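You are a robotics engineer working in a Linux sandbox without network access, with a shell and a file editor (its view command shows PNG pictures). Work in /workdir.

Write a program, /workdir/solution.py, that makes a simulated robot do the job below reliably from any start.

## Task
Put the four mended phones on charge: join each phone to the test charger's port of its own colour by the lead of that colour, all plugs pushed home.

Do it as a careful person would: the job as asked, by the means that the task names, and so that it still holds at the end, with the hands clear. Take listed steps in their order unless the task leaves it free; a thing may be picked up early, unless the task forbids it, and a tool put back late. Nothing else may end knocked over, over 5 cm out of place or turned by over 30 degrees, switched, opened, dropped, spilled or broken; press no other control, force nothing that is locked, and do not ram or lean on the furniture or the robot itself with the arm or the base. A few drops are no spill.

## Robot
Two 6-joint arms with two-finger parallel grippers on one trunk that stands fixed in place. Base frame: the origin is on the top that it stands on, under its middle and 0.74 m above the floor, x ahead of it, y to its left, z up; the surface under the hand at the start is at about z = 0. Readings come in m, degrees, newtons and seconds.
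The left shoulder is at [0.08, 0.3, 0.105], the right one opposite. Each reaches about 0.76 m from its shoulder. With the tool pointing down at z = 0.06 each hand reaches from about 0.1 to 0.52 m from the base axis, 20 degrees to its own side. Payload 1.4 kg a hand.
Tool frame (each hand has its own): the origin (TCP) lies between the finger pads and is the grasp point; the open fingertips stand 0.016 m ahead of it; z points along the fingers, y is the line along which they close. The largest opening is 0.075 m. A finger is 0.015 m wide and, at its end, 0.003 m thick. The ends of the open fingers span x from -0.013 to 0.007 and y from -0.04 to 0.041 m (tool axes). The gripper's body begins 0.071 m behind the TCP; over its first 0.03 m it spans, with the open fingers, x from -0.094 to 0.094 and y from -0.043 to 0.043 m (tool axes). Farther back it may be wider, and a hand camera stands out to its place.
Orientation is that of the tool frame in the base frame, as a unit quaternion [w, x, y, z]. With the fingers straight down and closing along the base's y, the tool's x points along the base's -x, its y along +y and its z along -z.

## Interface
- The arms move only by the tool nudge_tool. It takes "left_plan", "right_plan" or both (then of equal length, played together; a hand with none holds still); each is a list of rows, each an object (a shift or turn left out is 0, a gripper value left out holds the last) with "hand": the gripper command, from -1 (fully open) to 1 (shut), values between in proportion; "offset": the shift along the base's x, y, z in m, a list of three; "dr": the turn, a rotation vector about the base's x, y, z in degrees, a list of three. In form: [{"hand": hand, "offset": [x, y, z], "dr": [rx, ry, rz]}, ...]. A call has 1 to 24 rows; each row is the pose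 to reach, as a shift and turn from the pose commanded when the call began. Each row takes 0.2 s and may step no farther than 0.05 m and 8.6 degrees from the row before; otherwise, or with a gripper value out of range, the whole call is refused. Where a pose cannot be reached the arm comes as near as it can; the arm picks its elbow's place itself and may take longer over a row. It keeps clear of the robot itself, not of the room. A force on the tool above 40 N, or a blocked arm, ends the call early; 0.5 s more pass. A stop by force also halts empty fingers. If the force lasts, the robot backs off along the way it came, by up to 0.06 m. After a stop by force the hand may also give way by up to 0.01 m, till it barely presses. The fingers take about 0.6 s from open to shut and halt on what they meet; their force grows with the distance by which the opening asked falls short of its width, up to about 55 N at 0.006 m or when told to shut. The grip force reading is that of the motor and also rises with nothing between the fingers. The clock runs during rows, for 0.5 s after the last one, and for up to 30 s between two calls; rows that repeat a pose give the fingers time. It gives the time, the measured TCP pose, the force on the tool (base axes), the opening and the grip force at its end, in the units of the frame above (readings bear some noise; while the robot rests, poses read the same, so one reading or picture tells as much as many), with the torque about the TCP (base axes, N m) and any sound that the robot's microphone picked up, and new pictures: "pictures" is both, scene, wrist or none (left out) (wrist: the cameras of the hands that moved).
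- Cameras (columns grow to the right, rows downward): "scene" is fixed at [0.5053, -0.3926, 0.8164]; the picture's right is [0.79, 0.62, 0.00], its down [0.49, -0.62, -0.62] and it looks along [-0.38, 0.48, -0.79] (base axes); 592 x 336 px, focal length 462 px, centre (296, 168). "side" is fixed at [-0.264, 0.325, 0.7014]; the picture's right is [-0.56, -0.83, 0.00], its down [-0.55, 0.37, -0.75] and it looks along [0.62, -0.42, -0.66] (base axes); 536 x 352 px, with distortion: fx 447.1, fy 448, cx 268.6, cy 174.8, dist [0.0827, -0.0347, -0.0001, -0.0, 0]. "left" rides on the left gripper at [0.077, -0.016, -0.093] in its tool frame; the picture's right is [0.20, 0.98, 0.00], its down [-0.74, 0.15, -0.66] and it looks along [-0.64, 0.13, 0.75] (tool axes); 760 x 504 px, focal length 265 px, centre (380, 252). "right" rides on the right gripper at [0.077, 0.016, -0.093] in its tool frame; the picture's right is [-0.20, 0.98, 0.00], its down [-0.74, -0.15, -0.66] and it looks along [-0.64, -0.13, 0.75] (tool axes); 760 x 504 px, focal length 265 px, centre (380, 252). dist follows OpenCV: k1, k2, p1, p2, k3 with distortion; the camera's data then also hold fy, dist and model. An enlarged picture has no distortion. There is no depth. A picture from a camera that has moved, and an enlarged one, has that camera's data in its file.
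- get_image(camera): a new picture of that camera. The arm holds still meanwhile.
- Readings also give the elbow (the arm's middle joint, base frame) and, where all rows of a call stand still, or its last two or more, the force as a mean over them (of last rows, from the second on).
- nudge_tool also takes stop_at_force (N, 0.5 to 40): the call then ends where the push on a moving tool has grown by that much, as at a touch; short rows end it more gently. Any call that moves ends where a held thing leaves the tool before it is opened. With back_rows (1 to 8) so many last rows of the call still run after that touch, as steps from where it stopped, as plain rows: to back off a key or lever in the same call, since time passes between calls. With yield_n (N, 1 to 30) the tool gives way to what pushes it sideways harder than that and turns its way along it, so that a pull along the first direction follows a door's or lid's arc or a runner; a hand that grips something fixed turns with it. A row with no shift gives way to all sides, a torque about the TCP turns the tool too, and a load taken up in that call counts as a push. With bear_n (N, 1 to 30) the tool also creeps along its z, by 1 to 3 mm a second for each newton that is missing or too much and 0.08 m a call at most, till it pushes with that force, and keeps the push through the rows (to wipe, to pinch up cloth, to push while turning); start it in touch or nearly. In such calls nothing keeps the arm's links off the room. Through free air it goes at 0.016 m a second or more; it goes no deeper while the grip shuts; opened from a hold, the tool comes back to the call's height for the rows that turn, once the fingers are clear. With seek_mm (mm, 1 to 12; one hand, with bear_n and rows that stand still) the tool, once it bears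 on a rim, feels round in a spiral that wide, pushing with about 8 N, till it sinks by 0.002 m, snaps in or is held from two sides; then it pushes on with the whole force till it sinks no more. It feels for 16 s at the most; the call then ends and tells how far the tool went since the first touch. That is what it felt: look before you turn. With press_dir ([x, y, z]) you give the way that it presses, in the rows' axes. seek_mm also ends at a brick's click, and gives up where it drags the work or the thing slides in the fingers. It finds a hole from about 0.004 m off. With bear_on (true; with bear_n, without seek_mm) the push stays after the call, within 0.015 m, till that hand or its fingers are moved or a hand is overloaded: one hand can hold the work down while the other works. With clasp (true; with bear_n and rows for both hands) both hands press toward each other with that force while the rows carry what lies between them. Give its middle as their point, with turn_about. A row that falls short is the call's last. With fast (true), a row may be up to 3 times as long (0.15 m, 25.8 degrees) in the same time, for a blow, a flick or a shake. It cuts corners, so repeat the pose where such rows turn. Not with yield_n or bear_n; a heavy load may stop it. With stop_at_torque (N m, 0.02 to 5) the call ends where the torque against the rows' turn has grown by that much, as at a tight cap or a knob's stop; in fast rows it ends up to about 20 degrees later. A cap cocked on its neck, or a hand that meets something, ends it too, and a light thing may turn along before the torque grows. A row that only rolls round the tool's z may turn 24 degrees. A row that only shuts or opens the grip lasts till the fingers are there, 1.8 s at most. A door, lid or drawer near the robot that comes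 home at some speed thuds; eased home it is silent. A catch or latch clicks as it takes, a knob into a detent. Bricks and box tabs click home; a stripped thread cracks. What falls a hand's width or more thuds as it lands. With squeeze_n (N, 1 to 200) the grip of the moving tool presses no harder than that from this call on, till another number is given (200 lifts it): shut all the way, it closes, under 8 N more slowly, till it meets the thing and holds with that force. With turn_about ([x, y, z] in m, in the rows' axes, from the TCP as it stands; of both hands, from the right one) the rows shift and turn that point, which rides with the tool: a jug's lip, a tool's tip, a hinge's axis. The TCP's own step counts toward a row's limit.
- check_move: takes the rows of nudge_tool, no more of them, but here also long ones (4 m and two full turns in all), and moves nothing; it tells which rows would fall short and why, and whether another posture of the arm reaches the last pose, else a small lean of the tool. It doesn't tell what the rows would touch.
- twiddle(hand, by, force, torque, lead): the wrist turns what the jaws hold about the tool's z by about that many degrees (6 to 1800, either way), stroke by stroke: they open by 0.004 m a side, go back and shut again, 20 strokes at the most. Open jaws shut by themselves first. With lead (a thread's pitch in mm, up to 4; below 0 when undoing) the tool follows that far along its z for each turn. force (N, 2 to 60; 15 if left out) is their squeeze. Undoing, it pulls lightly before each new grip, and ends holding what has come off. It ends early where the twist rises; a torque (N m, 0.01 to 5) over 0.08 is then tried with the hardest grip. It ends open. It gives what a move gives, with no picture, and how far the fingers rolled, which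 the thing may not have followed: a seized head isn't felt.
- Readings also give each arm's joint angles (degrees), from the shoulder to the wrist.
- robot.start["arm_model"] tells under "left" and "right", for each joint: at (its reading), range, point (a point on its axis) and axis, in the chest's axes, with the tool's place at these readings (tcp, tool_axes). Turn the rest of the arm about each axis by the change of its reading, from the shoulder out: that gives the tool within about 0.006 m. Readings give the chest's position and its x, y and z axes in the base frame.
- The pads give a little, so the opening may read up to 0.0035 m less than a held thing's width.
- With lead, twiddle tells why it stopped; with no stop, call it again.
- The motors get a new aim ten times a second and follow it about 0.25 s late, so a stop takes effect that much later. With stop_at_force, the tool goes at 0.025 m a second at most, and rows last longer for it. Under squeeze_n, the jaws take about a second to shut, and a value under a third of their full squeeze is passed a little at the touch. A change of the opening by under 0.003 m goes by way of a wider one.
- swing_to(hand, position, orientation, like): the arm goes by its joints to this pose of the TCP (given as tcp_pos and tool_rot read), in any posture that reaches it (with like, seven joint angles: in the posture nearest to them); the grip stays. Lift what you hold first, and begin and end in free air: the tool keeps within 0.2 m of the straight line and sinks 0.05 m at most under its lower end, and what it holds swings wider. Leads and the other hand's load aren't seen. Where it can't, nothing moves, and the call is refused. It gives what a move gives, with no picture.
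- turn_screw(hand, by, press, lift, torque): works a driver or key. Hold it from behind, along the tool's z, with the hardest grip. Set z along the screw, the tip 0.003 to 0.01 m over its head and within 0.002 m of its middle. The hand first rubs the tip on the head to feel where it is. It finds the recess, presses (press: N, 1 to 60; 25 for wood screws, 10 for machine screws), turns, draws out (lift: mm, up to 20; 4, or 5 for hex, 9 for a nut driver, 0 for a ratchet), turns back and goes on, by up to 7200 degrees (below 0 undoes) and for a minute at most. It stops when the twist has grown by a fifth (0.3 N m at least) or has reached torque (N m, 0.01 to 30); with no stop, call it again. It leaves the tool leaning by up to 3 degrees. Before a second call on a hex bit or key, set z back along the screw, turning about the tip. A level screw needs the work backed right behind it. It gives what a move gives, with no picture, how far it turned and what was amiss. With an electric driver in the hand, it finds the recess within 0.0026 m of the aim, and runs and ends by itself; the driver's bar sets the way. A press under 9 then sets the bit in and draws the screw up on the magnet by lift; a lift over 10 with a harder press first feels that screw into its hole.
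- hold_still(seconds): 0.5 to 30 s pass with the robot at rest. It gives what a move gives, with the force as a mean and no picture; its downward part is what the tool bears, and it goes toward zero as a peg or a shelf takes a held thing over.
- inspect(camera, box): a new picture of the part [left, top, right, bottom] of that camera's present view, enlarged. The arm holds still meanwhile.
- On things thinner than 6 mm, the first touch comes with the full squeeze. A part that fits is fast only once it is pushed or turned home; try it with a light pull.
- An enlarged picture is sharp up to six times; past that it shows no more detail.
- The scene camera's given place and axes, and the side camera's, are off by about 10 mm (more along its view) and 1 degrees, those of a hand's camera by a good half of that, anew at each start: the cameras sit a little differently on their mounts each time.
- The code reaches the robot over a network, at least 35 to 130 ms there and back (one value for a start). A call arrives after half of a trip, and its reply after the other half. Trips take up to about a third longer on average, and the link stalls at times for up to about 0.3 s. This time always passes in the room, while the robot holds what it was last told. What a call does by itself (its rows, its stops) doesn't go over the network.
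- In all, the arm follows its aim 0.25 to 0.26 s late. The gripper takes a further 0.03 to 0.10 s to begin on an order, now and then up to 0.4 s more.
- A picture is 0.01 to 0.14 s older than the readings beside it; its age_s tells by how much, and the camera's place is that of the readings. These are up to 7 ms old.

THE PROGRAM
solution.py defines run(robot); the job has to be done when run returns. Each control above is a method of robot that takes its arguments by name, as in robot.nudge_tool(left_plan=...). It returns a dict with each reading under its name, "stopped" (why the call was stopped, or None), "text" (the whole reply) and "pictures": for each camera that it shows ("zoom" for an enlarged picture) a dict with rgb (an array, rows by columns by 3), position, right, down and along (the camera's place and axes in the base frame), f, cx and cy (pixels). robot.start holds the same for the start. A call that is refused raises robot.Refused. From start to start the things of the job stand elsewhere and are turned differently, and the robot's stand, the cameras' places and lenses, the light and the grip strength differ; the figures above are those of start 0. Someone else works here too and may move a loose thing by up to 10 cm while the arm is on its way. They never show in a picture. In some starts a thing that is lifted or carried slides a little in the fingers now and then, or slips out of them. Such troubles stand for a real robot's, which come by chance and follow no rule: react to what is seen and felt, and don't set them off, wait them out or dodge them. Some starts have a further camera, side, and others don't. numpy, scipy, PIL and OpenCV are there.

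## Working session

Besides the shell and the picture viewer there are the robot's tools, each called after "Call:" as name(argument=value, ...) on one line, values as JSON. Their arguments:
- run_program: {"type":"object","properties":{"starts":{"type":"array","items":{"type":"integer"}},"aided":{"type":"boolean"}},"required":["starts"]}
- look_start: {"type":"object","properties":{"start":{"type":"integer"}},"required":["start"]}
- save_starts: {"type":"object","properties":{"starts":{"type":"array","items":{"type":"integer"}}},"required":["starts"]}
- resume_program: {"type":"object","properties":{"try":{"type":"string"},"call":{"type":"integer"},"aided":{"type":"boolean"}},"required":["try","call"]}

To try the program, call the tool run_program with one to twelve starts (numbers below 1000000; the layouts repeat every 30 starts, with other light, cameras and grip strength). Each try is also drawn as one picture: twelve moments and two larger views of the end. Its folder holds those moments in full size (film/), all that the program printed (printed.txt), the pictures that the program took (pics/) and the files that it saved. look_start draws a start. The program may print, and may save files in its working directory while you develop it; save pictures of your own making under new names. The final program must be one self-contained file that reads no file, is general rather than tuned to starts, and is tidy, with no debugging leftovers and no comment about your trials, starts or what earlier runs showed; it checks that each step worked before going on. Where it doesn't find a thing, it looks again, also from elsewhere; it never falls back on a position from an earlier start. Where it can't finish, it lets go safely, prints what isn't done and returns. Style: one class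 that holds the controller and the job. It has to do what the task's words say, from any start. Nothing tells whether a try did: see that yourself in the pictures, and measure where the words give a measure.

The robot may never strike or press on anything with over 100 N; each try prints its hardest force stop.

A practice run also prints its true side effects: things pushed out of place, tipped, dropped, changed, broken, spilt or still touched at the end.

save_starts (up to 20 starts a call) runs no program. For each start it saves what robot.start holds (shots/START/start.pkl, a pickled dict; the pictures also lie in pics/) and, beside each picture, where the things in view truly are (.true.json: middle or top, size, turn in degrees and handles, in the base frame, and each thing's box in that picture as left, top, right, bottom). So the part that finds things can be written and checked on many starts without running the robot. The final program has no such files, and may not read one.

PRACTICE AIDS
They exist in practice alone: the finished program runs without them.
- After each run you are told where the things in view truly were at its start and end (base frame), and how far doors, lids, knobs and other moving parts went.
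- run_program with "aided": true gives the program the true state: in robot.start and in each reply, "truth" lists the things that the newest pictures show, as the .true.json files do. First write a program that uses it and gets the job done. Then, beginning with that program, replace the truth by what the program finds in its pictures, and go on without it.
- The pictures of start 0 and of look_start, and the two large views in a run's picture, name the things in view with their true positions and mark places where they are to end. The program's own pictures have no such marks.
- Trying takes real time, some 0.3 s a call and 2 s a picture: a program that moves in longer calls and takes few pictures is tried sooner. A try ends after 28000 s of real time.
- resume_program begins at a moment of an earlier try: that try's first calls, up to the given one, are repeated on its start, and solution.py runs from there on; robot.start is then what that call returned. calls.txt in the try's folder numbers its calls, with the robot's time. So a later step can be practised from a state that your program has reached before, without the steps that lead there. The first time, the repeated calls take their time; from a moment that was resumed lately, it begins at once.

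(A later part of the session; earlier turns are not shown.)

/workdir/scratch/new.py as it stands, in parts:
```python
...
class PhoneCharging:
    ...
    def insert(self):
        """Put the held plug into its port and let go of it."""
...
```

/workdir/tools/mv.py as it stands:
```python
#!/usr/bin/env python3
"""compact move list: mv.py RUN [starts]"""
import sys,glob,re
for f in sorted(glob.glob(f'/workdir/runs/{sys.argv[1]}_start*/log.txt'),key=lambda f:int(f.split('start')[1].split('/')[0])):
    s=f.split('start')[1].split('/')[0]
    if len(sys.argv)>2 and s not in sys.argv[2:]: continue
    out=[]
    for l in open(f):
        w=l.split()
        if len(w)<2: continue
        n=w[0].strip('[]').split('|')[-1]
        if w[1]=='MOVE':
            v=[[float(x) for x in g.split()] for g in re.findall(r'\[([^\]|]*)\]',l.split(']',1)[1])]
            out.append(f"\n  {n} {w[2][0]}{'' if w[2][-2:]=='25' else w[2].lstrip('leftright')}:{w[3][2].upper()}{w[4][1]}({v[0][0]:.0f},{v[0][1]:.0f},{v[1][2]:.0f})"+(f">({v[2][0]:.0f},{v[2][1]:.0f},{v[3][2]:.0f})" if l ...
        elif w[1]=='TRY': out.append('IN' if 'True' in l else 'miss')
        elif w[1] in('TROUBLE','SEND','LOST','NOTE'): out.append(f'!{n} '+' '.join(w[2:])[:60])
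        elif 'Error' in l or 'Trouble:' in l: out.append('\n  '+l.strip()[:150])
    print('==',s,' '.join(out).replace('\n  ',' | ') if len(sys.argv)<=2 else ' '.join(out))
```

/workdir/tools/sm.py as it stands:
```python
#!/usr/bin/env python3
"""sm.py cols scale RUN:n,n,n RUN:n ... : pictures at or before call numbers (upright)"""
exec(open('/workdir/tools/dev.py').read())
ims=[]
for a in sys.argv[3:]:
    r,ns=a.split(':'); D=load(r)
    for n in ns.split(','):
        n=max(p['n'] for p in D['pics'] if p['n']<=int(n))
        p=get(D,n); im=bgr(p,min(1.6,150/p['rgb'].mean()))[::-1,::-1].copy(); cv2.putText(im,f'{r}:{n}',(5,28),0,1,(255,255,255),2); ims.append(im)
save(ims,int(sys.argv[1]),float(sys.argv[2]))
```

Call:
run_program(starts=[245,305,335,300,312,317,319,327])

```text
start 245: the program ran to its end; ended at 638 s after 318 calls; force stops 0; side effects: none; picture: runs/045_start245/film.png
truly, at the start (base frame, m): green lead middle [0.319, -0.069, 0.002]; wide green plug middle [0.393, -0.011, 0.004], turned -74.0 degrees; narrow green plug middle [0.413, -0.08, 0.004], turned -74.0 degrees; red lead middle [0.328, 0.189, 0.002]; wide red plug middle [0.411, 0.144, 0.004], turned -95.0 degrees; narrow red plug middle [0.418, 0.216, 0.004], turned -95.0 degrees; blue lead middle [0.285, -0.284, 0.002]; wide blue plug middle [0.335, -0.207, 0.004], turned -52.0 degrees; narrow blue plug middle [0.379, -0.264, 0.004], turned -52.0 degrees; yellow lead middle [0.26, 0.059, 0.002]; wide yellow plug middle [0.353, 0.074, 0.004], turned -59.0 degrees; narrow yellow plug middle [0.316, 0.135, 0.004], turned -59.0 degrees; large camera middle [0.415, -0.359, 0.016], turned -86.0 degrees; small camera middle [0.339, -0.359, 0.016],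 turned -90.0 degrees; green phone middle [0.509, 0.225, 0.031], turned -90.0 degrees; logic board middle [0.415, -0.415, 0.015], turned -86.0 degrees
truly, at the end (base frame, m): green lead middle [0.36, 0.129, 0.024]; wide green plug middle [0.423, 0.028, 0.031], turned -90.0 degrees; narrow green plug middle [0.423, 0.225, 0.031], turned -90.0 degrees; red lead middle [0.337, 0.098, 0.022]; wide red plug middle [0.423, 0.064, 0.031], turned -90.0 degrees; narrow red plug middle [0.423, 0.137, 0.031], turned -90.0 degrees; blue lead middle [0.338, -0.075, 0.016]; wide blue plug middle [0.423, -0.044, 0.031], turned -90.0 degrees; narrow blue plug middle [0.423, -0.117, 0.031], turned -90.0 degrees; yellow lead middle [0.362, -0.12, 0.024]; wide yellow plug middle [0.423, -0.008, 0.031], turned -90.0 degrees; narrow yellow plug middle [0.423, -0.205, 0.031], turned -90.0 degrees; small camera middle [0.339, -0.359, 0.016], turned -90.0 degrees; large camera middle [0.415, -0.359, 0.016], turned -86.0 degrees; selfie camera middle [0.349, -0.415, 0.015], turned -85.0 degrees; logic board middle [0.415, -0.415, 0.015], turned -86.0 degrees
All four phones are on charge.

start 305: the program ran to its end; ended at 615 s after 314 calls; force stops 0; side effects: none; picture: runs/045_start305/film.png
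truly, at the start (base frame, m): green lead middle [0.319, -0.069, 0.002]; wide green plug middle [0.393, -0.011, 0.004], turned -74.0 degrees; narrow green plug middle [0.413, -0.08, 0.004], turned -74.0 degrees; red lead middle [0.328, 0.189, 0.002]; wide red plug middle [0.411, 0.144, 0.004], turned -95.0 degrees; narrow red plug middle [0.418, 0.216, 0.004], turned -95.0 degrees; blue lead middle [0.285, -0.284, 0.002]; wide blue plug middle [0.335, -0.207, 0.004], turned -52.0 degrees; narrow blue plug middle [0.379, -0.264, 0.004], turned -52.0 degrees; yellow lead middle [0.26, 0.059, 0.002]; wide yellow plug middle [0.353, 0.074, 0.004], turned -59.0 degrees; narrow yellow plug middle [0.316, 0.135, 0.004], turned -59.0 degrees; large camera middle [0.415, -0.359, 0.016], turned -86.0 degrees; small camera middle [0.339, -0.359, 0.016], turned -90.0 degrees; green phone middle [0.509, 0.225, 0.031], turned -90.0 degrees; logic board middle [0.415, -0.415, 0.015], turned -86.0 degrees
truly, at the end (base frame, m): green lead middle [0.359, 0.128, 0.023]; wide green plug middle [0.423, 0.028, 0.031], turned -90.0 degrees; narrow green plug middle [0.423, 0.225, 0.031], turned -90.0 degrees; red lead middle [0.337, 0.099, 0.023]; wide red plug middle [0.423, 0.064, 0.031], turned -90.0 degrees; narrow red plug middle [0.423, 0.137, 0.031], turned -90.0 degrees; blue lead middle [0.338, -0.075, 0.016]; wide blue plug middle [0.423, -0.044, 0.031], turned -90.0 degrees; narrow blue plug middle [0.423, -0.117, 0.031], turned -90.0 degrees; yellow lead middle [0.362, -0.119, 0.025]; wide yellow plug middle [0.423, -0.008, 0.031], turned -90.0 degrees; narrow yellow plug middle [0.423, -0.205, 0.031], turned -90.0 degrees; small camera middle [0.339, -0.359, 0.016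], turned -90.0 degrees; large camera middle [0.415, -0.359, 0.016], turned -86.0 degrees; selfie camera middle [0.349, -0.415, 0.015], turned -85.0 degrees; logic board middle [0.415, -0.415, 0.015], turned -86.0 degrees
All four phones are on charge.

start 335: the program ran to its end; ended at 687 s after 351 calls; force stops 0; side effects: none; picture: runs/045_start335/film.png
truly, at the start (base frame, m): green lead middle [0.319, -0.069, 0.002]; wide green plug middle [0.393, -0.011, 0.004], turned -74.0 degrees; narrow green plug middle [0.413, -0.08, 0.004], turned -74.0 degrees; red lead middle [0.328, 0.189, 0.002]; wide red plug middle [0.411, 0.144, 0.004], turned -95.0 degrees; narrow red plug middle [0.418, 0.216, 0.004], turned -95.0 degrees; blue lead middle [0.285, -0.284, 0.002]; wide blue plug middle [0.335, -0.207, 0.004], turned -52.0 degrees; narrow blue plug middle [0.379, -0.264, 0.004], turned -52.0 degrees; yellow lead middle [0.26, 0.059, 0.002]; wide yellow plug middle [0.353, 0.074, 0.004], turned -59.0 degrees; narrow yellow plug middle [0.316, 0.135, 0.004], turned -59.0 degrees; large camera middle [0.415, -0.359, 0.016], turned -86.0 degrees; small camera middle [0.339, -0.359, 0.016], turned -90.0 degrees; green phone middle [0.509, 0.225, 0.031], turned -90.0 degrees; logic board middle [0.415, -0.415, 0.015], turned -86.0 degrees
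truly, at the end (base frame, m): green lead middle [0.359, 0.128, 0.024]; wide green plug middle [0.423, 0.028, 0.031], turned -90.0 degrees; narrow green plug middle [0.423, 0.225, 0.031], turned -90.0 degrees; red lead middle [0.339, 0.091, 0.017]; wide red plug middle [0.423, 0.064, 0.031], turned -90.0 degrees; narrow red plug middle [0.423, 0.137, 0.031], turned -90.0 degrees; blue lead middle [0.338, -0.074, 0.016]; wide blue plug middle [0.423, -0.044, 0.031], turned -90.0 degrees; narrow blue plug middle [0.423, -0.117, 0.031], turned -90.0 degrees; yellow lead middle [0.368, -0.121, 0.023]; wide yellow plug middle [0.423, -0.008, 0.031], turned -90.0 degrees; narrow yellow plug middle [0.423, -0.205, 0.031], turned -90.0 degrees; small camera middle [0.339, -0.359, 0.016], turned -90.0 degrees; large camera middle [0.415, -0.359, 0.016], turned -86.0 degrees; selfie camera middle [0.349, -0.415, 0.015], turned -85.0 degrees; logic board middle [0.415, -0.415, 0.015], turned -86.0 degrees
All four phones are on charge.

start 300: the program ran to its end; ended at 679 s after 340 calls; force stops 0; side effects: none; picture: runs/045_start300/film.png
truly, at the start (base frame, m): green lead middle [0.271, -0.092, 0.002]; wide green plug middle [0.36, -0.061, 0.004], turned -93.0 degrees; narrow green plug middle [0.356, -0.133, 0.004], turned -93.0 degrees; red lead middle [0.219, 0.275, 0.002]; wide red plug middle [0.277, 0.201, 0.004], turned -119.0 degrees; narrow red plug middle [0.312, 0.264, 0.004], turned -119.0 degrees; blue lead middle [0.177, -0.024, 0.003]; wide blue plug middle [0.271, -0.019, 0.004], turned -110.0 degrees; narrow blue plug middle [0.248, -0.085, 0.004], turned -109.0 degrees; yellow lead middle [0.194, 0.145, 0.002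]; wide yellow plug middle [0.252, 0.071, 0.004], turned -120.0 degrees; narrow yellow plug middle [0.287, 0.134, 0.004], turned -120.0 degrees; green phone middle [0.459, 0.275, 0.031], turned -90.0 degrees; large camera middle [0.365, -0.309, 0.016], turned -86.0 degrees; logic board middle [0.365, -0.365, 0.015], turned -86.0 degrees; red phone middle [0.459, 0.187, 0.031], turned -90.0 degrees
truly, at the end (base frame, m): green lead middle [0.314, 0.19, 0.022]; wide green plug middle [0.373, 0.078, 0.031], turned -90.0 degrees; narrow green plug middle [0.373, 0.275, 0.031], turned -90.0 degrees; red lead middle [0.288, 0.152, 0.016]; wide red plug middle [0.373, 0.114, 0.031], turned -90.0 degrees; narrow red plug middle [0.373, 0.187, 0.031], turned -90.0 degrees; blue lead middle [0.288, -0.029, 0.018]; wide blue plug middle [0.373, 0.006, 0.031], turned -90.0 degrees; narrow blue plug middle [0.373, -0.067, 0.031], turned -90.0 degrees; yellow lead middle [0.311, -0.058, 0.023]; wide yellow plug middle [0.373, 0.042, 0.031], turned -90.0 degrees; narrow yellow plug middle [0.373, -0.155, 0.031], turned -90.0 degrees; large camera middle [0.365, -0.309, 0.016], turned -86.0 degrees; small camera middle [0.289, -0.309, 0.016], turned -90.0 degrees; logic board middle [0.365, -0.365, 0.015], turned -86.0 degrees; selfie camera middle [0.299, -0.365, 0.015], turned -85.0 degrees
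All four phones are on charge.

start 312: the program ran to its end; ended at 677 s after 343 calls; force stops 0; side effects: none; picture: runs/045_start312/film.png
truly, at the start (base frame, m): green lead middle [0.197, -0.03, 0.002]; wide green plug middle [0.262, 0.037, 0.004], turned -67.0 degrees; narrow green plug middle [0.291, -0.029, 0.004], turned -67.0 degrees; red lead middle [0.201, 0.282, 0.002]; wide red plug middle [0.274, 0.222, 0.004], turned -106.0 degrees; narrow red plug middle [0.294, 0.291, 0.004], turned -106.0 degrees; blue lead middle [0.192, -0.164, 0.002]; wide blue plug middle [0.272, -0.113, 0.004], turned -80.0 degrees; narrow blue plug middle [0.284, -0.184, 0.004], turned -80.0 degrees; yellow lead middle [0.256, 0.095, 0.002]; wide yellow plug middle [0.332, 0.032, 0.004], turned -101.0 degrees; narrow yellow plug middle [0.345, 0.103, 0.004], turned -101.0 degrees; green phone middle [0.459, 0.275, 0.031], turned -90.0 degrees; large camera middle [0.365, -0.309, 0.016], turned -86.0 degrees; logic board middle [0.365, -0.365, 0.015], turned -86.0 degrees; red phone middle [0.459, 0.187, 0.031], turned -90.0 degrees
truly, at the end (base frame, m): green lead middle [0.311, 0.188, 0.023]; wide green plug middle [0.373, 0.078, 0.031], turned -90.0 degrees; narrow green plug middle [0.373, 0.275, 0.031], turned -90.0 degrees; red lead middle [0.289, 0.153, 0.016]; wide red plug middle [0.373, 0.114, 0.031], turned -90.0 degrees; narrow red plug middle [0.373, 0.187, 0.031], turned -90.0 degrees; blue lead middle [0.287, -0.028, 0.021]; wide blue plug middle [0.373, 0.006, 0.031], turned -90.0 degrees; narrow blue plug middle [0.373, -0.067, 0.03], turned -90.0 degrees; yellow lead middle [0.312, -0.056, 0.023]; wide yellow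 plug middle [0.373, 0.042, 0.031], turned -90.0 degrees; narrow yellow plug middle [0.373, -0.155, 0.031], turned -90.0 degrees; large camera middle [0.365, -0.309, 0.016], turned -86.0 degrees; green phone middle [0.459, 0.275, 0.031], turned -90.0 degrees; logic board middle [0.365, -0.365, 0.015], turned -86.0 degrees; small camera middle [0.289, -0.309, 0.016], turned -90.0 degrees
All four phones are on charge.

start 317: the program ran to its end; ended at 659 s after 336 calls; force stops 0; side effects: none; picture: runs/045_start317/film.png
truly, at the start (base frame, m): green lead middle [0.226, 0.071, 0.002]; wide green plug middle [0.32, 0.063, 0.004], turned -117.0 degrees; narrow green plug middle [0.287, -0.001, 0.004], turned -117.0 degrees; red lead middle [0.202, 0.29, 0.004]; wide red plug middle [0.293, 0.267, 0.005], turned -80.0 degrees; narrow red plug middle [0.282, 0.339, 0.004], turned -82.0 degrees; blue lead middle [0.248, -0.123, 0.002]; wide blue plug middle [0.316, -0.057, 0.004], turned -68.0 degrees; narrow blue plug middle [0.342, -0.124, 0.004], turned -68.0 degrees; yellow lead middle [0.228, 0.238, 0.002]; wide yellow plug middle [0.279, 0.158, 0.004], turned -125.0 degrees; narrow yellow plug middle [0.32, 0.217, 0.004], turned -125.0 degrees; green phone middle [0.459, 0.325, 0.031], turned -90.0 degrees; logic board middle [0.365, -0.315, 0.015], turned -86.0 degrees; large camera middle [0.365, -0.259, 0.016], turned -86.0 degrees; red phone middle [0.459, 0.237, 0.031], turned -90.0 degrees
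truly, at the end (base frame, m): green lead middle [0.31, 0.237, 0.024]; wide green plug middle [0.373, 0.128, 0.031], turned -90.0 degrees; narrow green plug middle [0.373, 0.325, 0.031], turned -90.0 degrees; red lead middle [0.289, 0.203, 0.016]; wide red plug middle [0.373, 0.164, 0.031], turned -90.0 degrees; narrow red plug middle [0.373, 0.237, 0.031], turned -90.0 degrees; blue lead middle [0.287, 0.023, 0.021]; wide blue plug middle [0.373, 0.056, 0.031], turned -90.0 degrees; narrow blue plug middle [0.373, -0.017, 0.031], turned -90.0 degrees; yellow lead middle [0.31, -0.005, 0.024]; wide yellow plug middle [0.373, 0.092, 0.031], turned -90.0 degrees; narrow yellow plug middle [0.372, -0.103, 0.031], turned -98.0 degrees; logic board middle [0.365, -0.315, 0.015], turned -86.0 degrees; large camera middle [0.365, -0.259, 0.016], turned -86.0 degrees; green phone middle [0.459, 0.325, 0.031], turned -90.0 degrees; earpiece middle [0.365, -0.371, 0.015], turned -89.0 degrees
All four phones are on charge.

start 319: the program ran to its end; ended at 622 s after 312 calls; force stops 0; side effects: none; picture: runs/045_start319/film.png
truly, at the start (base frame, m): green lead middle [0.212, -0.027, 0.002]; wide green plug middle [0.282, 0.036, 0.004], turned -71.0 degrees; narrow green plug middle [0.306, -0.032, 0.004], turned -71.0 degrees; red lead middle [0.195, 0.29, 0.002]; wide red plug middle [0.252, 0.214, 0.004], turned -120.0 degrees; narrow red plug middle [0.288, 0.276, 0.004], turned -120.0 degrees; blue lead middle [0.19, -0.123, 0.002]; wide blue plug middle [0.273, -0.077, 0.004], turned -83.0 degrees; narrow blue plug middle [0.281, -0.148, 0.004], turned -83.0 degrees; yellow lead middle [0.26, 0.114, 0.002]; wide yellow plug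 middle [0.354, 0.11, 0.004], turned -70.0 degrees; narrow yellow plug middle [0.329, 0.178, 0.004], turned -70.0 degrees; green phone middle [0.459, 0.275, 0.031], turned -90.0 degrees; large camera middle [0.365, -0.309, 0.016], turned -86.0 degrees; logic board middle [0.365, -0.365, 0.015], turned -86.0 degrees; red phone middle [0.459, 0.187, 0.031], turned -90.0 degrees
truly, at the end (base frame, m): green lead middle [0.306, 0.182, 0.025]; wide green plug middle [0.373, 0.078, 0.031], turned -90.0 degrees; narrow green plug middle [0.373, 0.275, 0.031], turned -90.0 degrees; red lead middle [0.289, 0.153, 0.016]; wide red plug middle [0.373, 0.114, 0.031], turned -90.0 degrees; narrow red plug middle [0.373, 0.187, 0.031], turned -90.0 degrees; blue lead middle [0.287, -0.027, 0.018]; wide blue plug middle [0.373, 0.006, 0.031], turned -90.0 degrees; narrow blue plug middle [0.373, -0.067, 0.031], turned -90.0 degrees; yellow lead middle [0.313, -0.058, 0.023]; wide yellow plug middle [0.373, 0.042, 0.031], turned -90.0 degrees; narrow yellow plug middle [0.373, -0.155, 0.031], turned -90.0 degrees; large camera middle [0.365, -0.309, 0.016], turned -86.0 degrees; logic board middle [0.365, -0.365, 0.015], turned -86.0 degrees; green phone middle [0.459, 0.275, 0.031], turned -90.0 degrees; small camera middle [0.289, -0.309, 0.016], turned -90.0 degrees
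All four phones are on charge.

start 327: the program ran to its end; ended at 800 s after 395 calls; force stops 1, the hardest at 40 N; side effects: none; picture: runs/045_start327/film.png
truly, at the start (base frame, m): green lead middle [0.251, -0.093, 0.004]; wide green plug middle [0.328, -0.03, 0.004], turned -68.0 degrees; narrow green plug middle [0.34, -0.108, 0.004], turned -75.0 degrees; red lead middle [0.246, 0.115, 0.004]; wide red plug middle [0.332, 0.078, 0.004], turned -90.0 degrees; narrow red plug middle [0.332, 0.15, 0.004], turned -90.0 degrees; blue lead middle [0.293, -0.147, 0.002]; wide blue plug middle [0.386, -0.168, 0.004], turned -125.0 degrees; narrow blue plug middle [0.343, -0.227, 0.004], turned -124.0 degrees; yellow lead middle [0.265, 0.064, 0.002]; wide yellow plug middle [0.357, 0.043, 0.004], turned -80.0 degrees; narrow yellow plug middle [0.345, 0.114, 0.004], turned -80.0 degrees; large camera middle [0.415, -0.359, 0.016], turned -86.0 degrees; small camera middle [0.339, -0.359, 0.016], turned -90.0 degrees; green phone middle [0.509, 0.225, 0.031], turned -90.0 degrees; logic board middle [0.415, -0.415, 0.015], turned -86.0 degrees
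truly, at the end (base frame, m): green lead middle [0.36, 0.129, 0.024]; wide green plug middle [0.423, 0.028, 0.031], turned -90.0 degrees; narrow green plug middle [0.423, 0.225, 0.031], turned -90.0 degrees; red lead middle [0.339, 0.092, 0.017]; wide red plug middle [0.423, 0.064, 0.031], turned -90.0 degrees; narrow red plug middle [0.423, 0.137, 0.031], turned -90.0 degrees; blue lead middle [0.338, -0.083, 0.016]; wide blue plug middle [0.423, -0.044, 0.031], turned -90.0 degrees; narrow blue plug middle [0.423, -0.118, 0.031], turned -90.0 degrees; yellow lead middle [0.358, -0.11, 0.027]; wide yellow plug middle [0.423, -0.008, 0.031], turned -90.0 degrees; narrow yellow plug middle [0.423, -0.205, 0.031], turned -90.0 degrees; small camera middle [0.339, -0.359, 0.016], turned -90.0 degrees; large camera middle [0.415, -0.359, 0.016], turned -86.0 degrees; selfie camera middle [0.349, -0.415, 0.015], turned -85.0 degrees; logic board middle [0.415, -0.415, 0.015], turned -86.0 degrees
All four phones are on charge.
```

```bash
cd /workdir; python3 tools/mv.py 045 317 327; grep -n "BARE" runs/045_start317/log.txt | cut -c1-100; grep -n "TRY.*yellow', 'narrow" -B16 runs/045_start317/log.txt | cut -c1-200; grep -n -i "force\|stopped" runs/045_start327/calls.txt | grep -i "stop" | cut -c1-200 | head
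```

```text
== 317 
  47 r12:Bw(302,-58,18)>(177,-51,-1) 
  65 l:Gw(307,62,-27)>(178,93,-1) 
  80 l12:Gn(214,17,0)>(178,21,-1) 
  97 l12:Rn(273,337,9)>(301,398,-1) 
  114 l:Yw(266,156,-36) IN 
  137 l:Yn(320,208,27) IN 
  162 l12:Rw(288,271,-27)>(300,236,-1) 
  179 l:Rw(297,236,0) IN 
  201 l:Rn(283,325,54) IN 
  225 l:Gw(179,99,9) IN 
  248 l:Gn(211,9,-81) IN 
  271 l:Bw(176,-48,0) IN 
  296 l:Bn(221,-94,-72) IN
== 327 
  44 l0:Rn(313,150,-0)>(223,243,1) 
  59 l12:Rn(234,250,36)>(223,225,1) 
  74 l12:Rw(288,102,-18)>(224,172,1) !81 stopped in row 5 (left hand): the force on the tool passed i !81 the left arm did not get through its move 
  91 r:Rw(287,101,-9)>(225,154,1) 
  114 l:Yw(341,46,9)>(227,28,1) 
  129 l:Yn(255,101,0)>(226,100,1) 
  149 l:Gw(314,-24,27) IN 
  178 l:Gn(340,-93,-45) IN 
  206 r:Bw(372,-163,-36) IN 
  227 r:Bn(335,-204,-54) IN 
  255 l:Yw(228,21,-9) IN 
  282 r:Yn(279,136,81) IN 
  315 r:Rw(220,153,0) IN 
  342 l12:Rn(253,210,81)>(226,100,1) 
  356 l:Rn(240,113,36) IN
478:[637|321] BARE ('green', 'narrow') 0.0 True
479:[640|323] BARE ('red', 'narrow') 0.0 True
480:[642|325] BARE ('red', 'wide') 0.0 True
481:[644|327] BARE ('green', 'wide') 0.0 True
482:[647|329] BARE ('yellow', 'wide') 0.0 True
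483:[649|331] BARE ('blue', 'wide') 0.0 True
484:[651|333] BARE ('blue', 'narrow') 0.0 True
485:[654|335] BARE ('yellow', 'narrow') 2.6 True
207-[260|143]   shut [-0.86, -1.7, 8.55]
208-[260|143]   width 0.0111
209-[267|145]   width 0.0111
210-[267|146]   port 35 (np.float64(1.0), '[-0.39 -1.99  2.33] [-0.17  0.03  0.  ]')
211-[272|148]   held (np.float64(0.23), np.float64(1.2), '[-0.72  0.03  1.67] [ 0.02 -7.35 -0.01]')
212-[272|148]   sight (17, '[0.   1.45 1.54] [0. 0. 0.]')
213-[272|148]     nose [-16.59  -3.96   4.2 ] [-0.89 -0.43  0.04]
214-[274|150]   sight (9, '[0.   0.03 0.27] [0. 0. 0.]')
215-[274|150]     nose [-12.05  -0.36   3.22] [-0.22 -0.27 -0.11]
216-[277|151]     gate [-3.65 -1.75  5.08] [-0.18 -0.2  -0.1 ]
217-[281|152]     gate [-5.62  1.41  0.45] [ 0.52  0.25 -0.07]
218-[285|153]     gate [-4.58 -0.    2.77] [ 0.16 -0.01  0.05]
219-[288|154]   touch [1.22 0.13 1.55] [-0.05  0.21 -0.2 ]
220-[291|155] HEARD heard: snap
221-[291|155]   press 13.0 [12.73  1.8   2.61] [-0.1  -0.69  0.6 ] ['heard: snap']
222-[293|156]   rest [ 8.07 -0.5   1.91] [-0.15 -0.21 -0.01]
223:[293|156] TRY left ('yellow', 'narrow') (0.4, 1.7) True
```

```bash
cd /workdir; python3 tools/sm.py 3 0.66 045_start317:157,160,314,335 045_start327:76,80; sed -n 223,232p runs/045_start317/log.txt | cut -c1-200; grep -n "|7[4-9]\]\||8[0-6]\]" runs/045_start327/log.txt | cut -c1-260 | grep -v "sees\|crossings"; grep -n "def bare_area" -A22 src/b_vision.py
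```

```text
[293|156] TRY left ('yellow', 'narrow') (0.4, 1.7) True
[296|158] MARK m158 158
[296|158] PLAN ('red', 'green', 'blue') ['red'] ['red']
[296|158]   costs [(np.float64(0.6), ('red', 'wide'))]
[301|160]    crossings []
[301|160]    sees ('red', 'narrow') 0.8 [295.57 397.34   4.87] [0. 0. 0.]
[301|160]    sees ('red', 'wide') 0.79 [287.96 271.3    4.66] [  0.   0. -27.]
[301|160] PLAN ('red', 'green', 'blue') ['red'] ['red']
[301|160]   costs [(np.float64(0.6), ('red', 'wide'))]
[304|162]    crossings []
93:[118|74] PLAN ('green', 'blue', 'yellow', 'red') ['yellow', 'red'] ['red']
94:[118|74]   costs [(np.float64(6.0), ('red', 'wide'))]
95:[118|74] MARK d74 74
96:[118|74] MOVE left12 ('red', 'wide') [288.2  101.84   4.05] [  0.   0. -18.] -> [224.29 171.5    4.  ] [0.   0.   1.11]
97:[122|76]   close 0.91 (np.float64(0.92), '[290.12  98.52   4.87] [ -0.85  -0.61 -15.95]') 0.92
98:[124|77]   hover [ 0.18 -0.24  1.16]
99:[126|78]   landed [ 0.12 -0.1   0.42]
100:[126|79]   close 0.91 (np.float64(1.12), '[287.92  98.91   4.95] [-0.56  0.8  -9.92]') 0.98 1.12
101:[126|79]   down [2.53 0.58 0.2 ] [-2.02  0.55  0.23] [ 1.33 -1.54  5.9 ]
102:[128|80]   shut [-0.41, 1.66, 6.59]
103:[128|80]   width 0.0146
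104:[130|81] SEND stopped in row 5 (left hand): the force on the tool passed its limit at 40 N (the readings are from after the stop); the commanded pose is now the measured one clock: 129.8
126:[130|81] TROUBLE the left arm did not get through its move
127:[130|81]   width 0.0146
128:[134|82]   width 0.0146
129:[139|85] MARK m85 85
388:def bare_area(pic, colour, kind, port):
389-    """How much of a port's rim and slot shows, m². A plug that is home hides them and leaves all in its own colour."""
390-    cell, half = 0.0001, SLOT[kind][0] / 2 + 0.005
391-    y, z = np.meshgrid(np.arange(-half, half, cell), np.arange(0.009, -0.006, -cell))
392-    share = sample(colour_map(pic, colour), project(pic, apply(port, np.stack([0 * y, y, z], -1))))
393-    labels = cv2.connectedComponents(broad(share < 0.35, 3))[1]
394-    return np.isin(labels, np.r_[0, labels[0], labels[:, 0], labels[:, -1]], invert=True).sum() * cell ** 2
```

View /workdir/scratch/a.png

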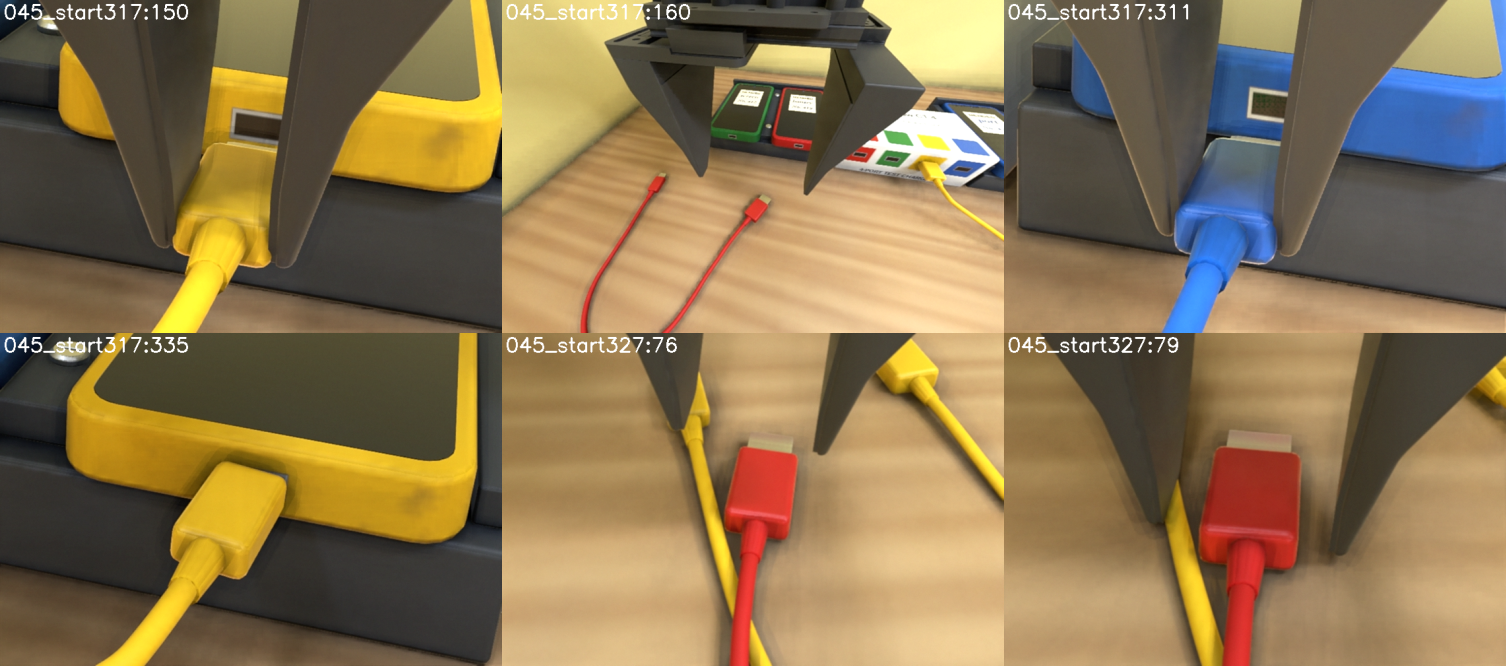

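```bash
cd /workdir; sed -n 104,125p runs/045_start327/log.txt | cut -c1-200; grep -h "BARE" runs/*/log.txt | awk '{print $(NF-1)}' | sort -n | uniq -c | tr '\n' ';'; echo; grep "BARE" runs/*/log.txt | awk '$(NF-1)>0' | cut -c6-100 | head -50
```

```text
[130|81] SEND stopped in row 5 (left hand): the force on the tool passed its limit at 40 N (the readings are from after the stop); the commanded pose is now the measured one clock: 129.8
left_tcp_pos: [0.2984, 0.0896, 0.0274]
left_tool_rot: [0.147, 0.147, 0.978, -0.026]
left_ft_force: [2.0, -0.8, 0.8]
left_ft_torque: [0.04, 0.06, 0.02]
left_grip_width: 0.0146
left_grip_force: 55.4
left_joint angles: [41.8, 8.3, 0.0, 117.8, 38.2, 96.7, 23.7]
left_elbow: [0.1057, 0.2619, 0.365]
right_tcp_pos: [0.3774, -0.3075, 0.1356]
right_tool_rot: [0.116, 0.003, 0.993, 0.006]
right_ft_force: [-0.7, -0.4, -1.0]
right_ft_torque: [0.02, 0.02, 0.02]
right_grip_width: 0.0753
right_grip_force: 0.1
right_joint angles: [-1.8, 7.1, 0.0, 93.8, 65.8, 88.9, -1.2]
right_elbow: [0.114, -0.3023, 0.3667]
left joints allow a turn about the tool's z of: [150.0, -90.0]
chest position: [-0.0001, -0.0001, 0.105]
chest axes: [[1.0, 0.0, 0.0], [0.0, 1.0, 0.0], [0.0, 0.0, 1.0]]
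stops so far: 1, the hardest at 40 N
stopped in row 5 (left hand): the force on the tool passed its limit at 40 N (the readings are from after the stop); the commanded pose is now the measured one
    234 0.0;      7 0.1;      4 0.2;      4 0.3;      6 0.4;      4 0.5;      4 0.6;      2 0.7;      5 0.8;      2 1.0;      1 1.2;      1 1.3;      1 1.4;      1 2.6;      1 4.7;      1 5.8;      1 6.1;      1 7.4;      1 9.3;      1 12.0;      1 14.0;      1 16.3;      1 35.9;      1 105.4;      1 108.6;
037_start155/log.txt:[836|425] BARE ('green', 'wide') 0.3 True
037_start155/log.txt:[838|427] BARE ('yellow', 'wide') 0.3 True
037_start155/log.txt:[846|430] BARE ('blue', 'wide') 0.4 True
037_start174/log.txt:[648|327] BARE ('blue', 'wide') 1.4 True
038_start174/log.txt:[638|316] BARE ('green', 'narrow') 0.1 True
038_start174/log.txt:[641|318] BARE ('red', 'narrow') 0.7 True
038_start174/log.txt:[655|327] BARE ('blue', 'wide') 5.8 True
038_start174/log.txt:[686|344] BARE ('green', 'narrow') 0.2 True
038_start174/log.txt:[688|346] BARE ('red', 'narrow') 0.6 True
038_start174/log.txt:[702|355] BARE ('blue', 'wide') 1.0 True
039_start155/log.txt:[706|437] BARE ('green', 'narrow') 7.4 True
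040_start174/log.txt:[653|338] BARE ('red', 'wide') 35.9 True
040_start174/log.txt:[663|343] BARE ('yellow', 'wide') 105.4 False
040_start174/log.txt:[665|345] BARE ('blue', 'wide') 1.3 True
040_start174/log.txt:[701|366] BARE ('red', 'wide') 6.1 True
040_start174/log.txt:[711|371] BARE ('blue', 'wide') 0.8 True
040_start174/log.txt:[756|397] BARE ('blue', 'wide') 0.8 True
043_start190/log.txt:[652|326] BARE ('blue', 'wide') 1.2 True
043_start215/log.txt:[711|350] BARE ('yellow', 'wide') 0.1 True
043_start220/log.txt:[772|377] BARE ('blue', 'wide') 0.5 True
043_start236/log.txt:[840|412] BARE ('yellow', 'wide') 0.1 True
043_start236/log.txt:[843|414] BARE ('blue', 'wide') 0.6 True
044_start215/log.txt:[938|460] BARE ('yellow', 'wide') 0.1 True
044_start215/log.txt:[940|462] BARE ('blue', 'wide') 0.6 True
044_start242/log.txt:[750|379] BARE ('blue', 'wide') 0.5 True
044_start245/log.txt:[1112|552] BARE ('red', 'wide') 12.0 True
044_start245/log.txt:[1114|554] BARE ('green', 'wide') 16.3 True
044_start245/log.txt:[1121|557] BARE ('yellow', 'wide') 0.8 True
044_start245/log.txt:[1123|559] BARE ('blue', 'wide') 0.2 True
044_start245/log.txt:[1177|588] BARE ('red', 'wide') 4.7 True
044_start245/log.txt:[1179|590] BARE ('green', 'wide') 0.6 True
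044_start245/log.txt:[1187|593] BARE ('yellow', 'wide') 0.8 True
044_start245/log.txt:[1189|595] BARE ('blue', 'wide') 0.4 True
044_start245/log.txt:[1223|614] BARE ('red', 'wide') 0.2 True
044_start245/log.txt:[1225|616] BARE ('green', 'wide') 0.8 True
044_start245/log.txt:[1232|619] BARE ('yellow', 'wide') 0.7 True
044_start245/log.txt:[1234|621] BARE ('blue', 'wide') 1.0 True
044_start272/log.txt:[673|329] BARE ('red', 'wide') 0.1 True
044_start275/log.txt:[1223|624] BARE ('green', 'wide') 14.0 True
044_start275/log.txt:[1225|626] BARE ('yellow', 'wide') 108.6 False
044_start275/log.txt:[1270|652] BARE ('green', 'wide') 0.4 True
044_start275/log.txt:[1454|734] BARE ('green', 'wide') 0.2 True
044_start275/log.txt:[1461|737] BARE ('yellow', 'wide') 9.3 True
044_start275/log.txt:[1466|741] BARE ('blue', 'narrow') 0.4 True
044_start275/log.txt:[1502|762] BARE ('green', 'wide') 0.3 True
044_start275/log.txt:[1510|765] BARE ('yellow', 'wide') 0.4 True
044_start275/log.txt:[1512|767] BARE ('blue', 'wide') 0.1 True
044_start275/log.txt:[1514|769] BARE ('blue', 'narrow') 0.4 True
045_start245/log.txt:[631|313] BARE ('blue', 'wide') 0.5 True
045_start300/log.txt:[653|330] BARE ('yellow', 'wide') 0.1 True
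```

```bash
cd /workdir; ls runs/045_start317/film; python3 - <<'E'
import cv2,glob,sys
sys.path.insert(0,'tools'); from sheet import sheet
fs=sorted(glob.glob('runs/045_start317/film/*.png')); print(fs)
im=cv2.imread('runs/045_start317/film.png'); print(im.shape); cv2.imwrite('scratch/a.png',im)
E
```

```text
00_0s.png
01_24s.png
02_53s.png
03_93s.png
04_122s.png
05_156s.png
06_199s.png
07_253s.png
08_312s.png
09_436s.png
10_543s.png
11_659s.png
['runs/045_start317/film/00_0s.png', 'runs/045_start317/film/01_24s.png', 'runs/045_start317/film/02_53s.png', 'runs/045_start317/film/03_93s.png', 'runs/045_start317/film/04_122s.png', 'runs/045_start317/film/05_156s.png', 'runs/045_start317/film/06_199s.png', 'runs/045_start317/film/07_253s.png', 'runs/045_start317/film/08_312s.png', 'runs/045_start317/film/09_436s.png', 'runs/045_start317/film/10_543s.png', 'runs/045_start317/film/11_659s.png']
(1000, 1280, 3)
```

View /workdir/scratch/a.png

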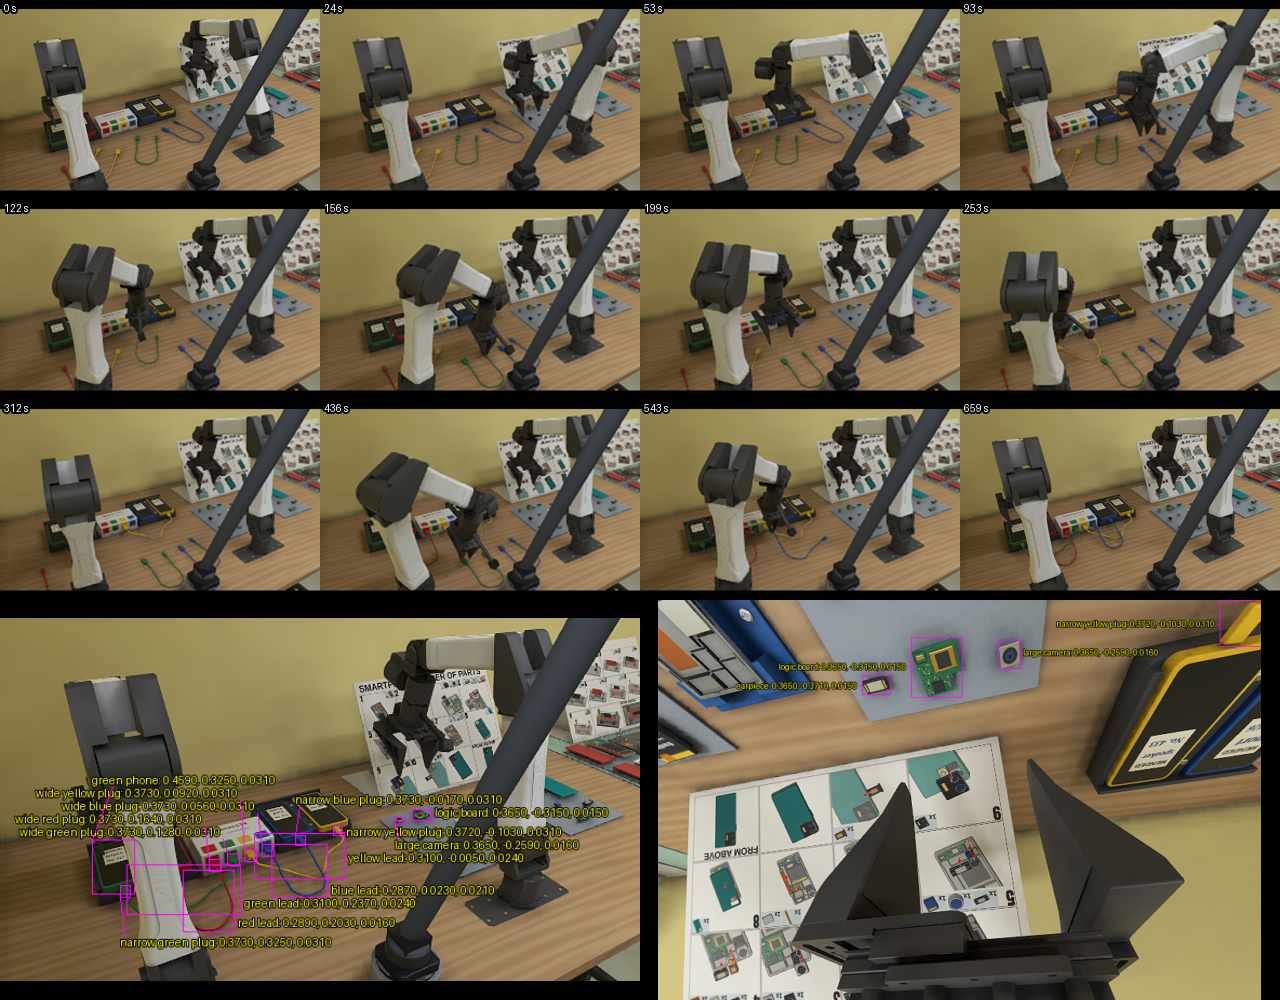

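```bash
cd /workdir; cp solution.py scratch/dev_045.py; cat > solution.py <<'E'
def run(robot):
    for cam in ("scene","left"):
        r=robot.get_image(camera=cam); t=r.get("truth") or []
        t=t["things"] if isinstance(t,dict) else t
        for x in t:
            if x["name"]=="narrow yellow plug": print(cam,{k:v for k,v in x.items() if k!="box"})
E
sed -n 150,160p runs/045_start317/calls.txt | cut -c1-150
```

```text
150 274.4 s inspect
151 277.4 s nudge_tool
152 281.1 s nudge_tool
153 284.9 s nudge_tool
154 288.1 s nudge_tool
155 291.3 s nudge_tool
156 292.7 s nudge_tool
157 294.1 s nudge_tool
158 296.3 s nudge_tool
159 300.7 s nudge_tool
160 300.8 s get_image
```

Call:
resume_program(try="045_start317", call=158, aided=true)

```text
start 317: the program ran to its end; ended at 297 s after 2 calls; force stops 0; side effects: none; picture: runs/046_start317/film.png
truly, at the start (base frame, m): green lead middle [0.226, 0.071, 0.002]; wide green plug middle [0.32, 0.063, 0.004], turned -117.0 degrees; narrow green plug middle [0.287, -0.001, 0.004], turned -117.0 degrees; red lead middle [0.202, 0.29, 0.004]; wide red plug middle [0.293, 0.267, 0.005], turned -80.0 degrees; narrow red plug middle [0.282, 0.339, 0.004], turned -82.0 degrees; blue lead middle [0.248, -0.123, 0.002]; wide blue plug middle [0.316, -0.057, 0.004], turned -68.0 degrees; narrow blue plug middle [0.342, -0.124, 0.004], turned -68.0 degrees; yellow lead middle [0.228, 0.238, 0.002]; wide yellow plug middle [0.279, 0.158, 0.004], turned -125.0 degrees; narrow yellow plug middle [0.32, 0.217, 0.004], turned -125.0 degrees; green phone middle [0.459, 0.325, 0.031], turned -90.0 degrees; logic board middle [0.365, -0.315, 0.015], turned -86.0 degrees; large camera middle [0.365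, -0.259, 0.016], turned -86.0 degrees; red phone middle [0.459, 0.237, 0.031], turned -90.0 degrees
truly, at the end (base frame, m): green lead middle [0.104, 0.054, 0.002]; wide green plug middle [0.192, 0.095, 0.004], turned -84.0 degrees; narrow green plug middle [0.19, 0.019, 0.004], turned -88.0 degrees; red lead middle [0.219, 0.35, 0.002]; wide red plug middle [0.299, 0.274, 0.004], turned -116.0 degrees; narrow red plug middle [0.306, 0.401, 0.004], turned -87.0 degrees; blue lead middle [0.115, -0.096, 0.002]; wide blue plug middle [0.19, -0.052, 0.004], turned -89.0 degrees; narrow blue plug middle [0.212, -0.113, 0.004], turned -81.0 degrees; yellow lead middle [0.311, -0.008, 0.023]; wide yellow plug middle [0.373, 0.092, 0.031], turned -90.0 degrees; narrow yellow plug middle [0.373, -0.105, 0.031], turned -90.0 degrees; yellow phone middle [0.459, -0.105, 0.031], turned -90.0 degrees; logic board middle [0.365, -0.315, 0.015], turned -86.0 degrees; large camera middle [0.365, -0.259, 0.016], turned -86.0 degrees; earpiece middle [0.365, -0.371, 0.015], turned -89.0 degrees
scene {'name': 'narrow yellow plug', 'centre': [0.373, -0.105, 0.031], 'size': [0.012, 0.007, 0.038], 'yaw': -90.0, 'tilt': 90, 'foot_top_z': [0.027, 0.035]}
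left {'name': 'narrow yellow plug', 'centre': [0.373, -0.105, 0.031], 'size': [0.012, 0.007, 0.038], 'yaw': -90.0, 'tilt': 90, 'foot_top_z': [0.027, 0.035]}
```

```bash
cd /workdir; cat solution.py; grep -n "MOVE\|TRY\|HEARD" runs/045_start317/log.txt | tail -14 | cut -c1-130; sed -n '/|29[6-9]\]/,/|321\]/p' runs/045_start317/log.txt | grep -v "sees\|fork\|crossings" | cut -c1-150
```

```text
def run(robot):
    for cam in ("scene","left"):
        r=robot.get_image(camera=cam); t=r.get("truth") or []
        t=t["things"] if isinstance(t,dict) else t
        for x in t:
            if x["name"]=="narrow yellow plug": print(cam,{k:v for k,v in x.items() if k!="box"})
319:[419|218] HEARD heard: snap
322:[421|219] TRY left ('red', 'narrow') (0.4, 1.7) True
341:[430|225] MOVE left25 ('green', 'wide') [178.73  98.66   4.05] [0. 0. 9.] -> False
362:[464|241] HEARD heard: snap
365:[466|242] TRY left ('green', 'wide') (0.4, 1.7) True
378:[475|248] MOVE left25 ('green', 'narrow') [210.84   8.96   3.5 ] [  0.   0. -81.] -> False
400:[517|266] HEARD heard: snap
403:[519|267] TRY left ('green', 'narrow') (0.4, 1.7) True
413:[527|271] MOVE left25 ('blue', 'wide') [175.93 -47.83   4.05] [0. 0. 0.] -> False
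439:[570|290] HEARD heard: snap
442:[572|291] TRY left ('blue', 'wide') (0.4, 1.7) True
449:[582|296] MOVE left25 ('blue', 'narrow') [220.96 -94.16   3.5 ] [  0.   0. -72.] -> False
473:[626|315] HEARD heard: snap
476:[628|316] TRY left ('blue', 'narrow') (0.4, 1.7) True
[582|296] PLAN ('blue',) [] []
[582|296]   costs []
[582|296] MARK d296 296
[582|296] MOVE left25 ('blue', 'narrow') [220.96 -94.16   3.5 ] [  0.   0. -72.] -> False
[591|299]   close 0.94 (np.float64(0.89), '[222.4  -91.01  10.3 ] [ -2.41   0.93 -76.18]') 0.89
[593|300]   hover [-0.27 -1.96 -0.89]
[595|301]   landed [-0.61 -0.66 -0.7 ]
[595|302]   close 0.89 (np.float64(1.01), '[224.48 -90.02   9.64] [ -1.95   1.4  -75.87]') 0.87 1.01
[595|302]   down [ 1.01 -2.99 -0.09] [-0.66 -2.97  0.46] [ 0.2  -0.69  0.55]
[597|303]   shut [-0.86, -0.33, 5.51]
[597|303]   width 0.0114
[606|306]   width 0.0114
[606|307]   port 33 (np.float64(1.0), '[1.66 1.43 0.34] [-0.24  0.68  0.2 ]')
[610|309]   held (np.float64(0.26), np.float64(0.4), '[-0.17 -0.    0.55] [-0.04 -0.06  0.02]')
[610|309]   sight (20, '[ 0.   -0.51  0.8 ] [0. 0. 0.]')
[610|309]     nose [-17.9   -0.73   0.42] [ 0.08  0.05 -0.29]
[612|311]   sight (17, '[ 0.    0.05 -0.16] [0. 0. 0.]')
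[612|311]     nose [-13.48   1.15   0.04] [ 0.19  0.17 -0.24]
[616|312]     gate [-4.8  -1.18  4.58] [-0.12 -0.09  0.33]
[620|313]     gate [-5.24 -0.63  3.78] [0.21 0.11 0.01]
[623|314]   touch [-1.21 -0.11  1.24] [ 0.33  0.47 -0.69]
[626|315] HEARD heard: snap
[626|315]   press 13.0 [10.06  0.61  2.25] [-0.09 -0.64  0.24] ['heard: snap']
[628|316]   rest [ 5.67 -0.93  1.65] [-0.09 -0.04 -0.47]
[628|316] TRY left ('blue', 'narrow') (0.4, 1.7) True
[632|318] MARK m318 318
[637|321] BARE ('green', 'narrow') 0.0 True
```

Call:
resume_program(try="045_start317", call=296, aided=true)

```text
start 317: the program ran to its end; ended at 583 s after 2 calls; force stops 0; side effects: none; picture: runs/047_start317/film.png
truly, at the start (base frame, m): green lead middle [0.226, 0.071, 0.002]; wide green plug middle [0.32, 0.063, 0.004], turned -117.0 degrees; narrow green plug middle [0.287, -0.001, 0.004], turned -117.0 degrees; red lead middle [0.202, 0.29, 0.004]; wide red plug middle [0.293, 0.267, 0.005], turned -80.0 degrees; narrow red plug middle [0.282, 0.339, 0.004], turned -82.0 degrees; blue lead middle [0.248, -0.123, 0.002]; wide blue plug middle [0.316, -0.057, 0.004], turned -68.0 degrees; narrow blue plug middle [0.342, -0.124, 0.004], turned -68.0 degrees; yellow lead middle [0.228, 0.238, 0.002]; wide yellow plug middle [0.279, 0.158, 0.004], turned -125.0 degrees; narrow yellow plug middle [0.32, 0.217, 0.004], turned -125.0 degrees; green phone middle [0.459, 0.325, 0.031], turned -90.0 degrees; logic board middle [0.365, -0.315, 0.015], turned -86.0 degrees; large camera middle [0.365, -0.259, 0.016], turned -86.0 degrees; red phone middle [0.459, 0.237, 0.031], turned -90.0 degrees
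truly, at the end (base frame, m): green lead middle [0.31, 0.237, 0.024]; wide green plug middle [0.373, 0.128, 0.031], turned -90.0 degrees; narrow green plug middle [0.373, 0.325, 0.031], turned -90.0 degrees; red lead middle [0.289, 0.203, 0.016]; wide red plug middle [0.373, 0.164, 0.031], turned -90.0 degrees; narrow red plug middle [0.373, 0.237, 0.031], turned -90.0 degrees; blue lead middle [0.25, 0.028, 0.011]; wide blue plug middle [0.373, 0.056, 0.031], turned -90.0 degrees; narrow blue plug middle [0.236, -0.092, 0.004], turned -165.0 degrees; yellow lead middle [0.311, -0.004, 0.024]; wide yellow plug middle [0.373, 0.092, 0.031], turned -90.0 degrees; narrow yellow plug middle [0.372, -0.102, 0.031], turned -98.0 degrees; green phone middle [0.459, 0.325, 0.031], turned -90.0 degrees; red phone middle [0.459, 0.237, 0.031], turned -90.0 degrees; camera bezel middle [0.207, -0.259, 0.015], turned -90.0 degrees; small camera middle [0.289, -0.259, 0.016], turned -90.0 degrees
scene {'name': 'narrow yellow plug', 'centre': [0.372, -0.102, 0.031], 'size': [0.012, 0.007, 0.038], 'yaw': -98.0, 'tilt': 90, 'foot_top_z': [0.027, 0.035]}
left {'name': 'narrow yellow plug', 'centre': [0.372, -0.102, 0.031], 'size': [0.012, 0.007, 0.038], 'yaw': -98.0, 'tilt': 90, 'foot_top_z': [0.027, 0.035]}
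```

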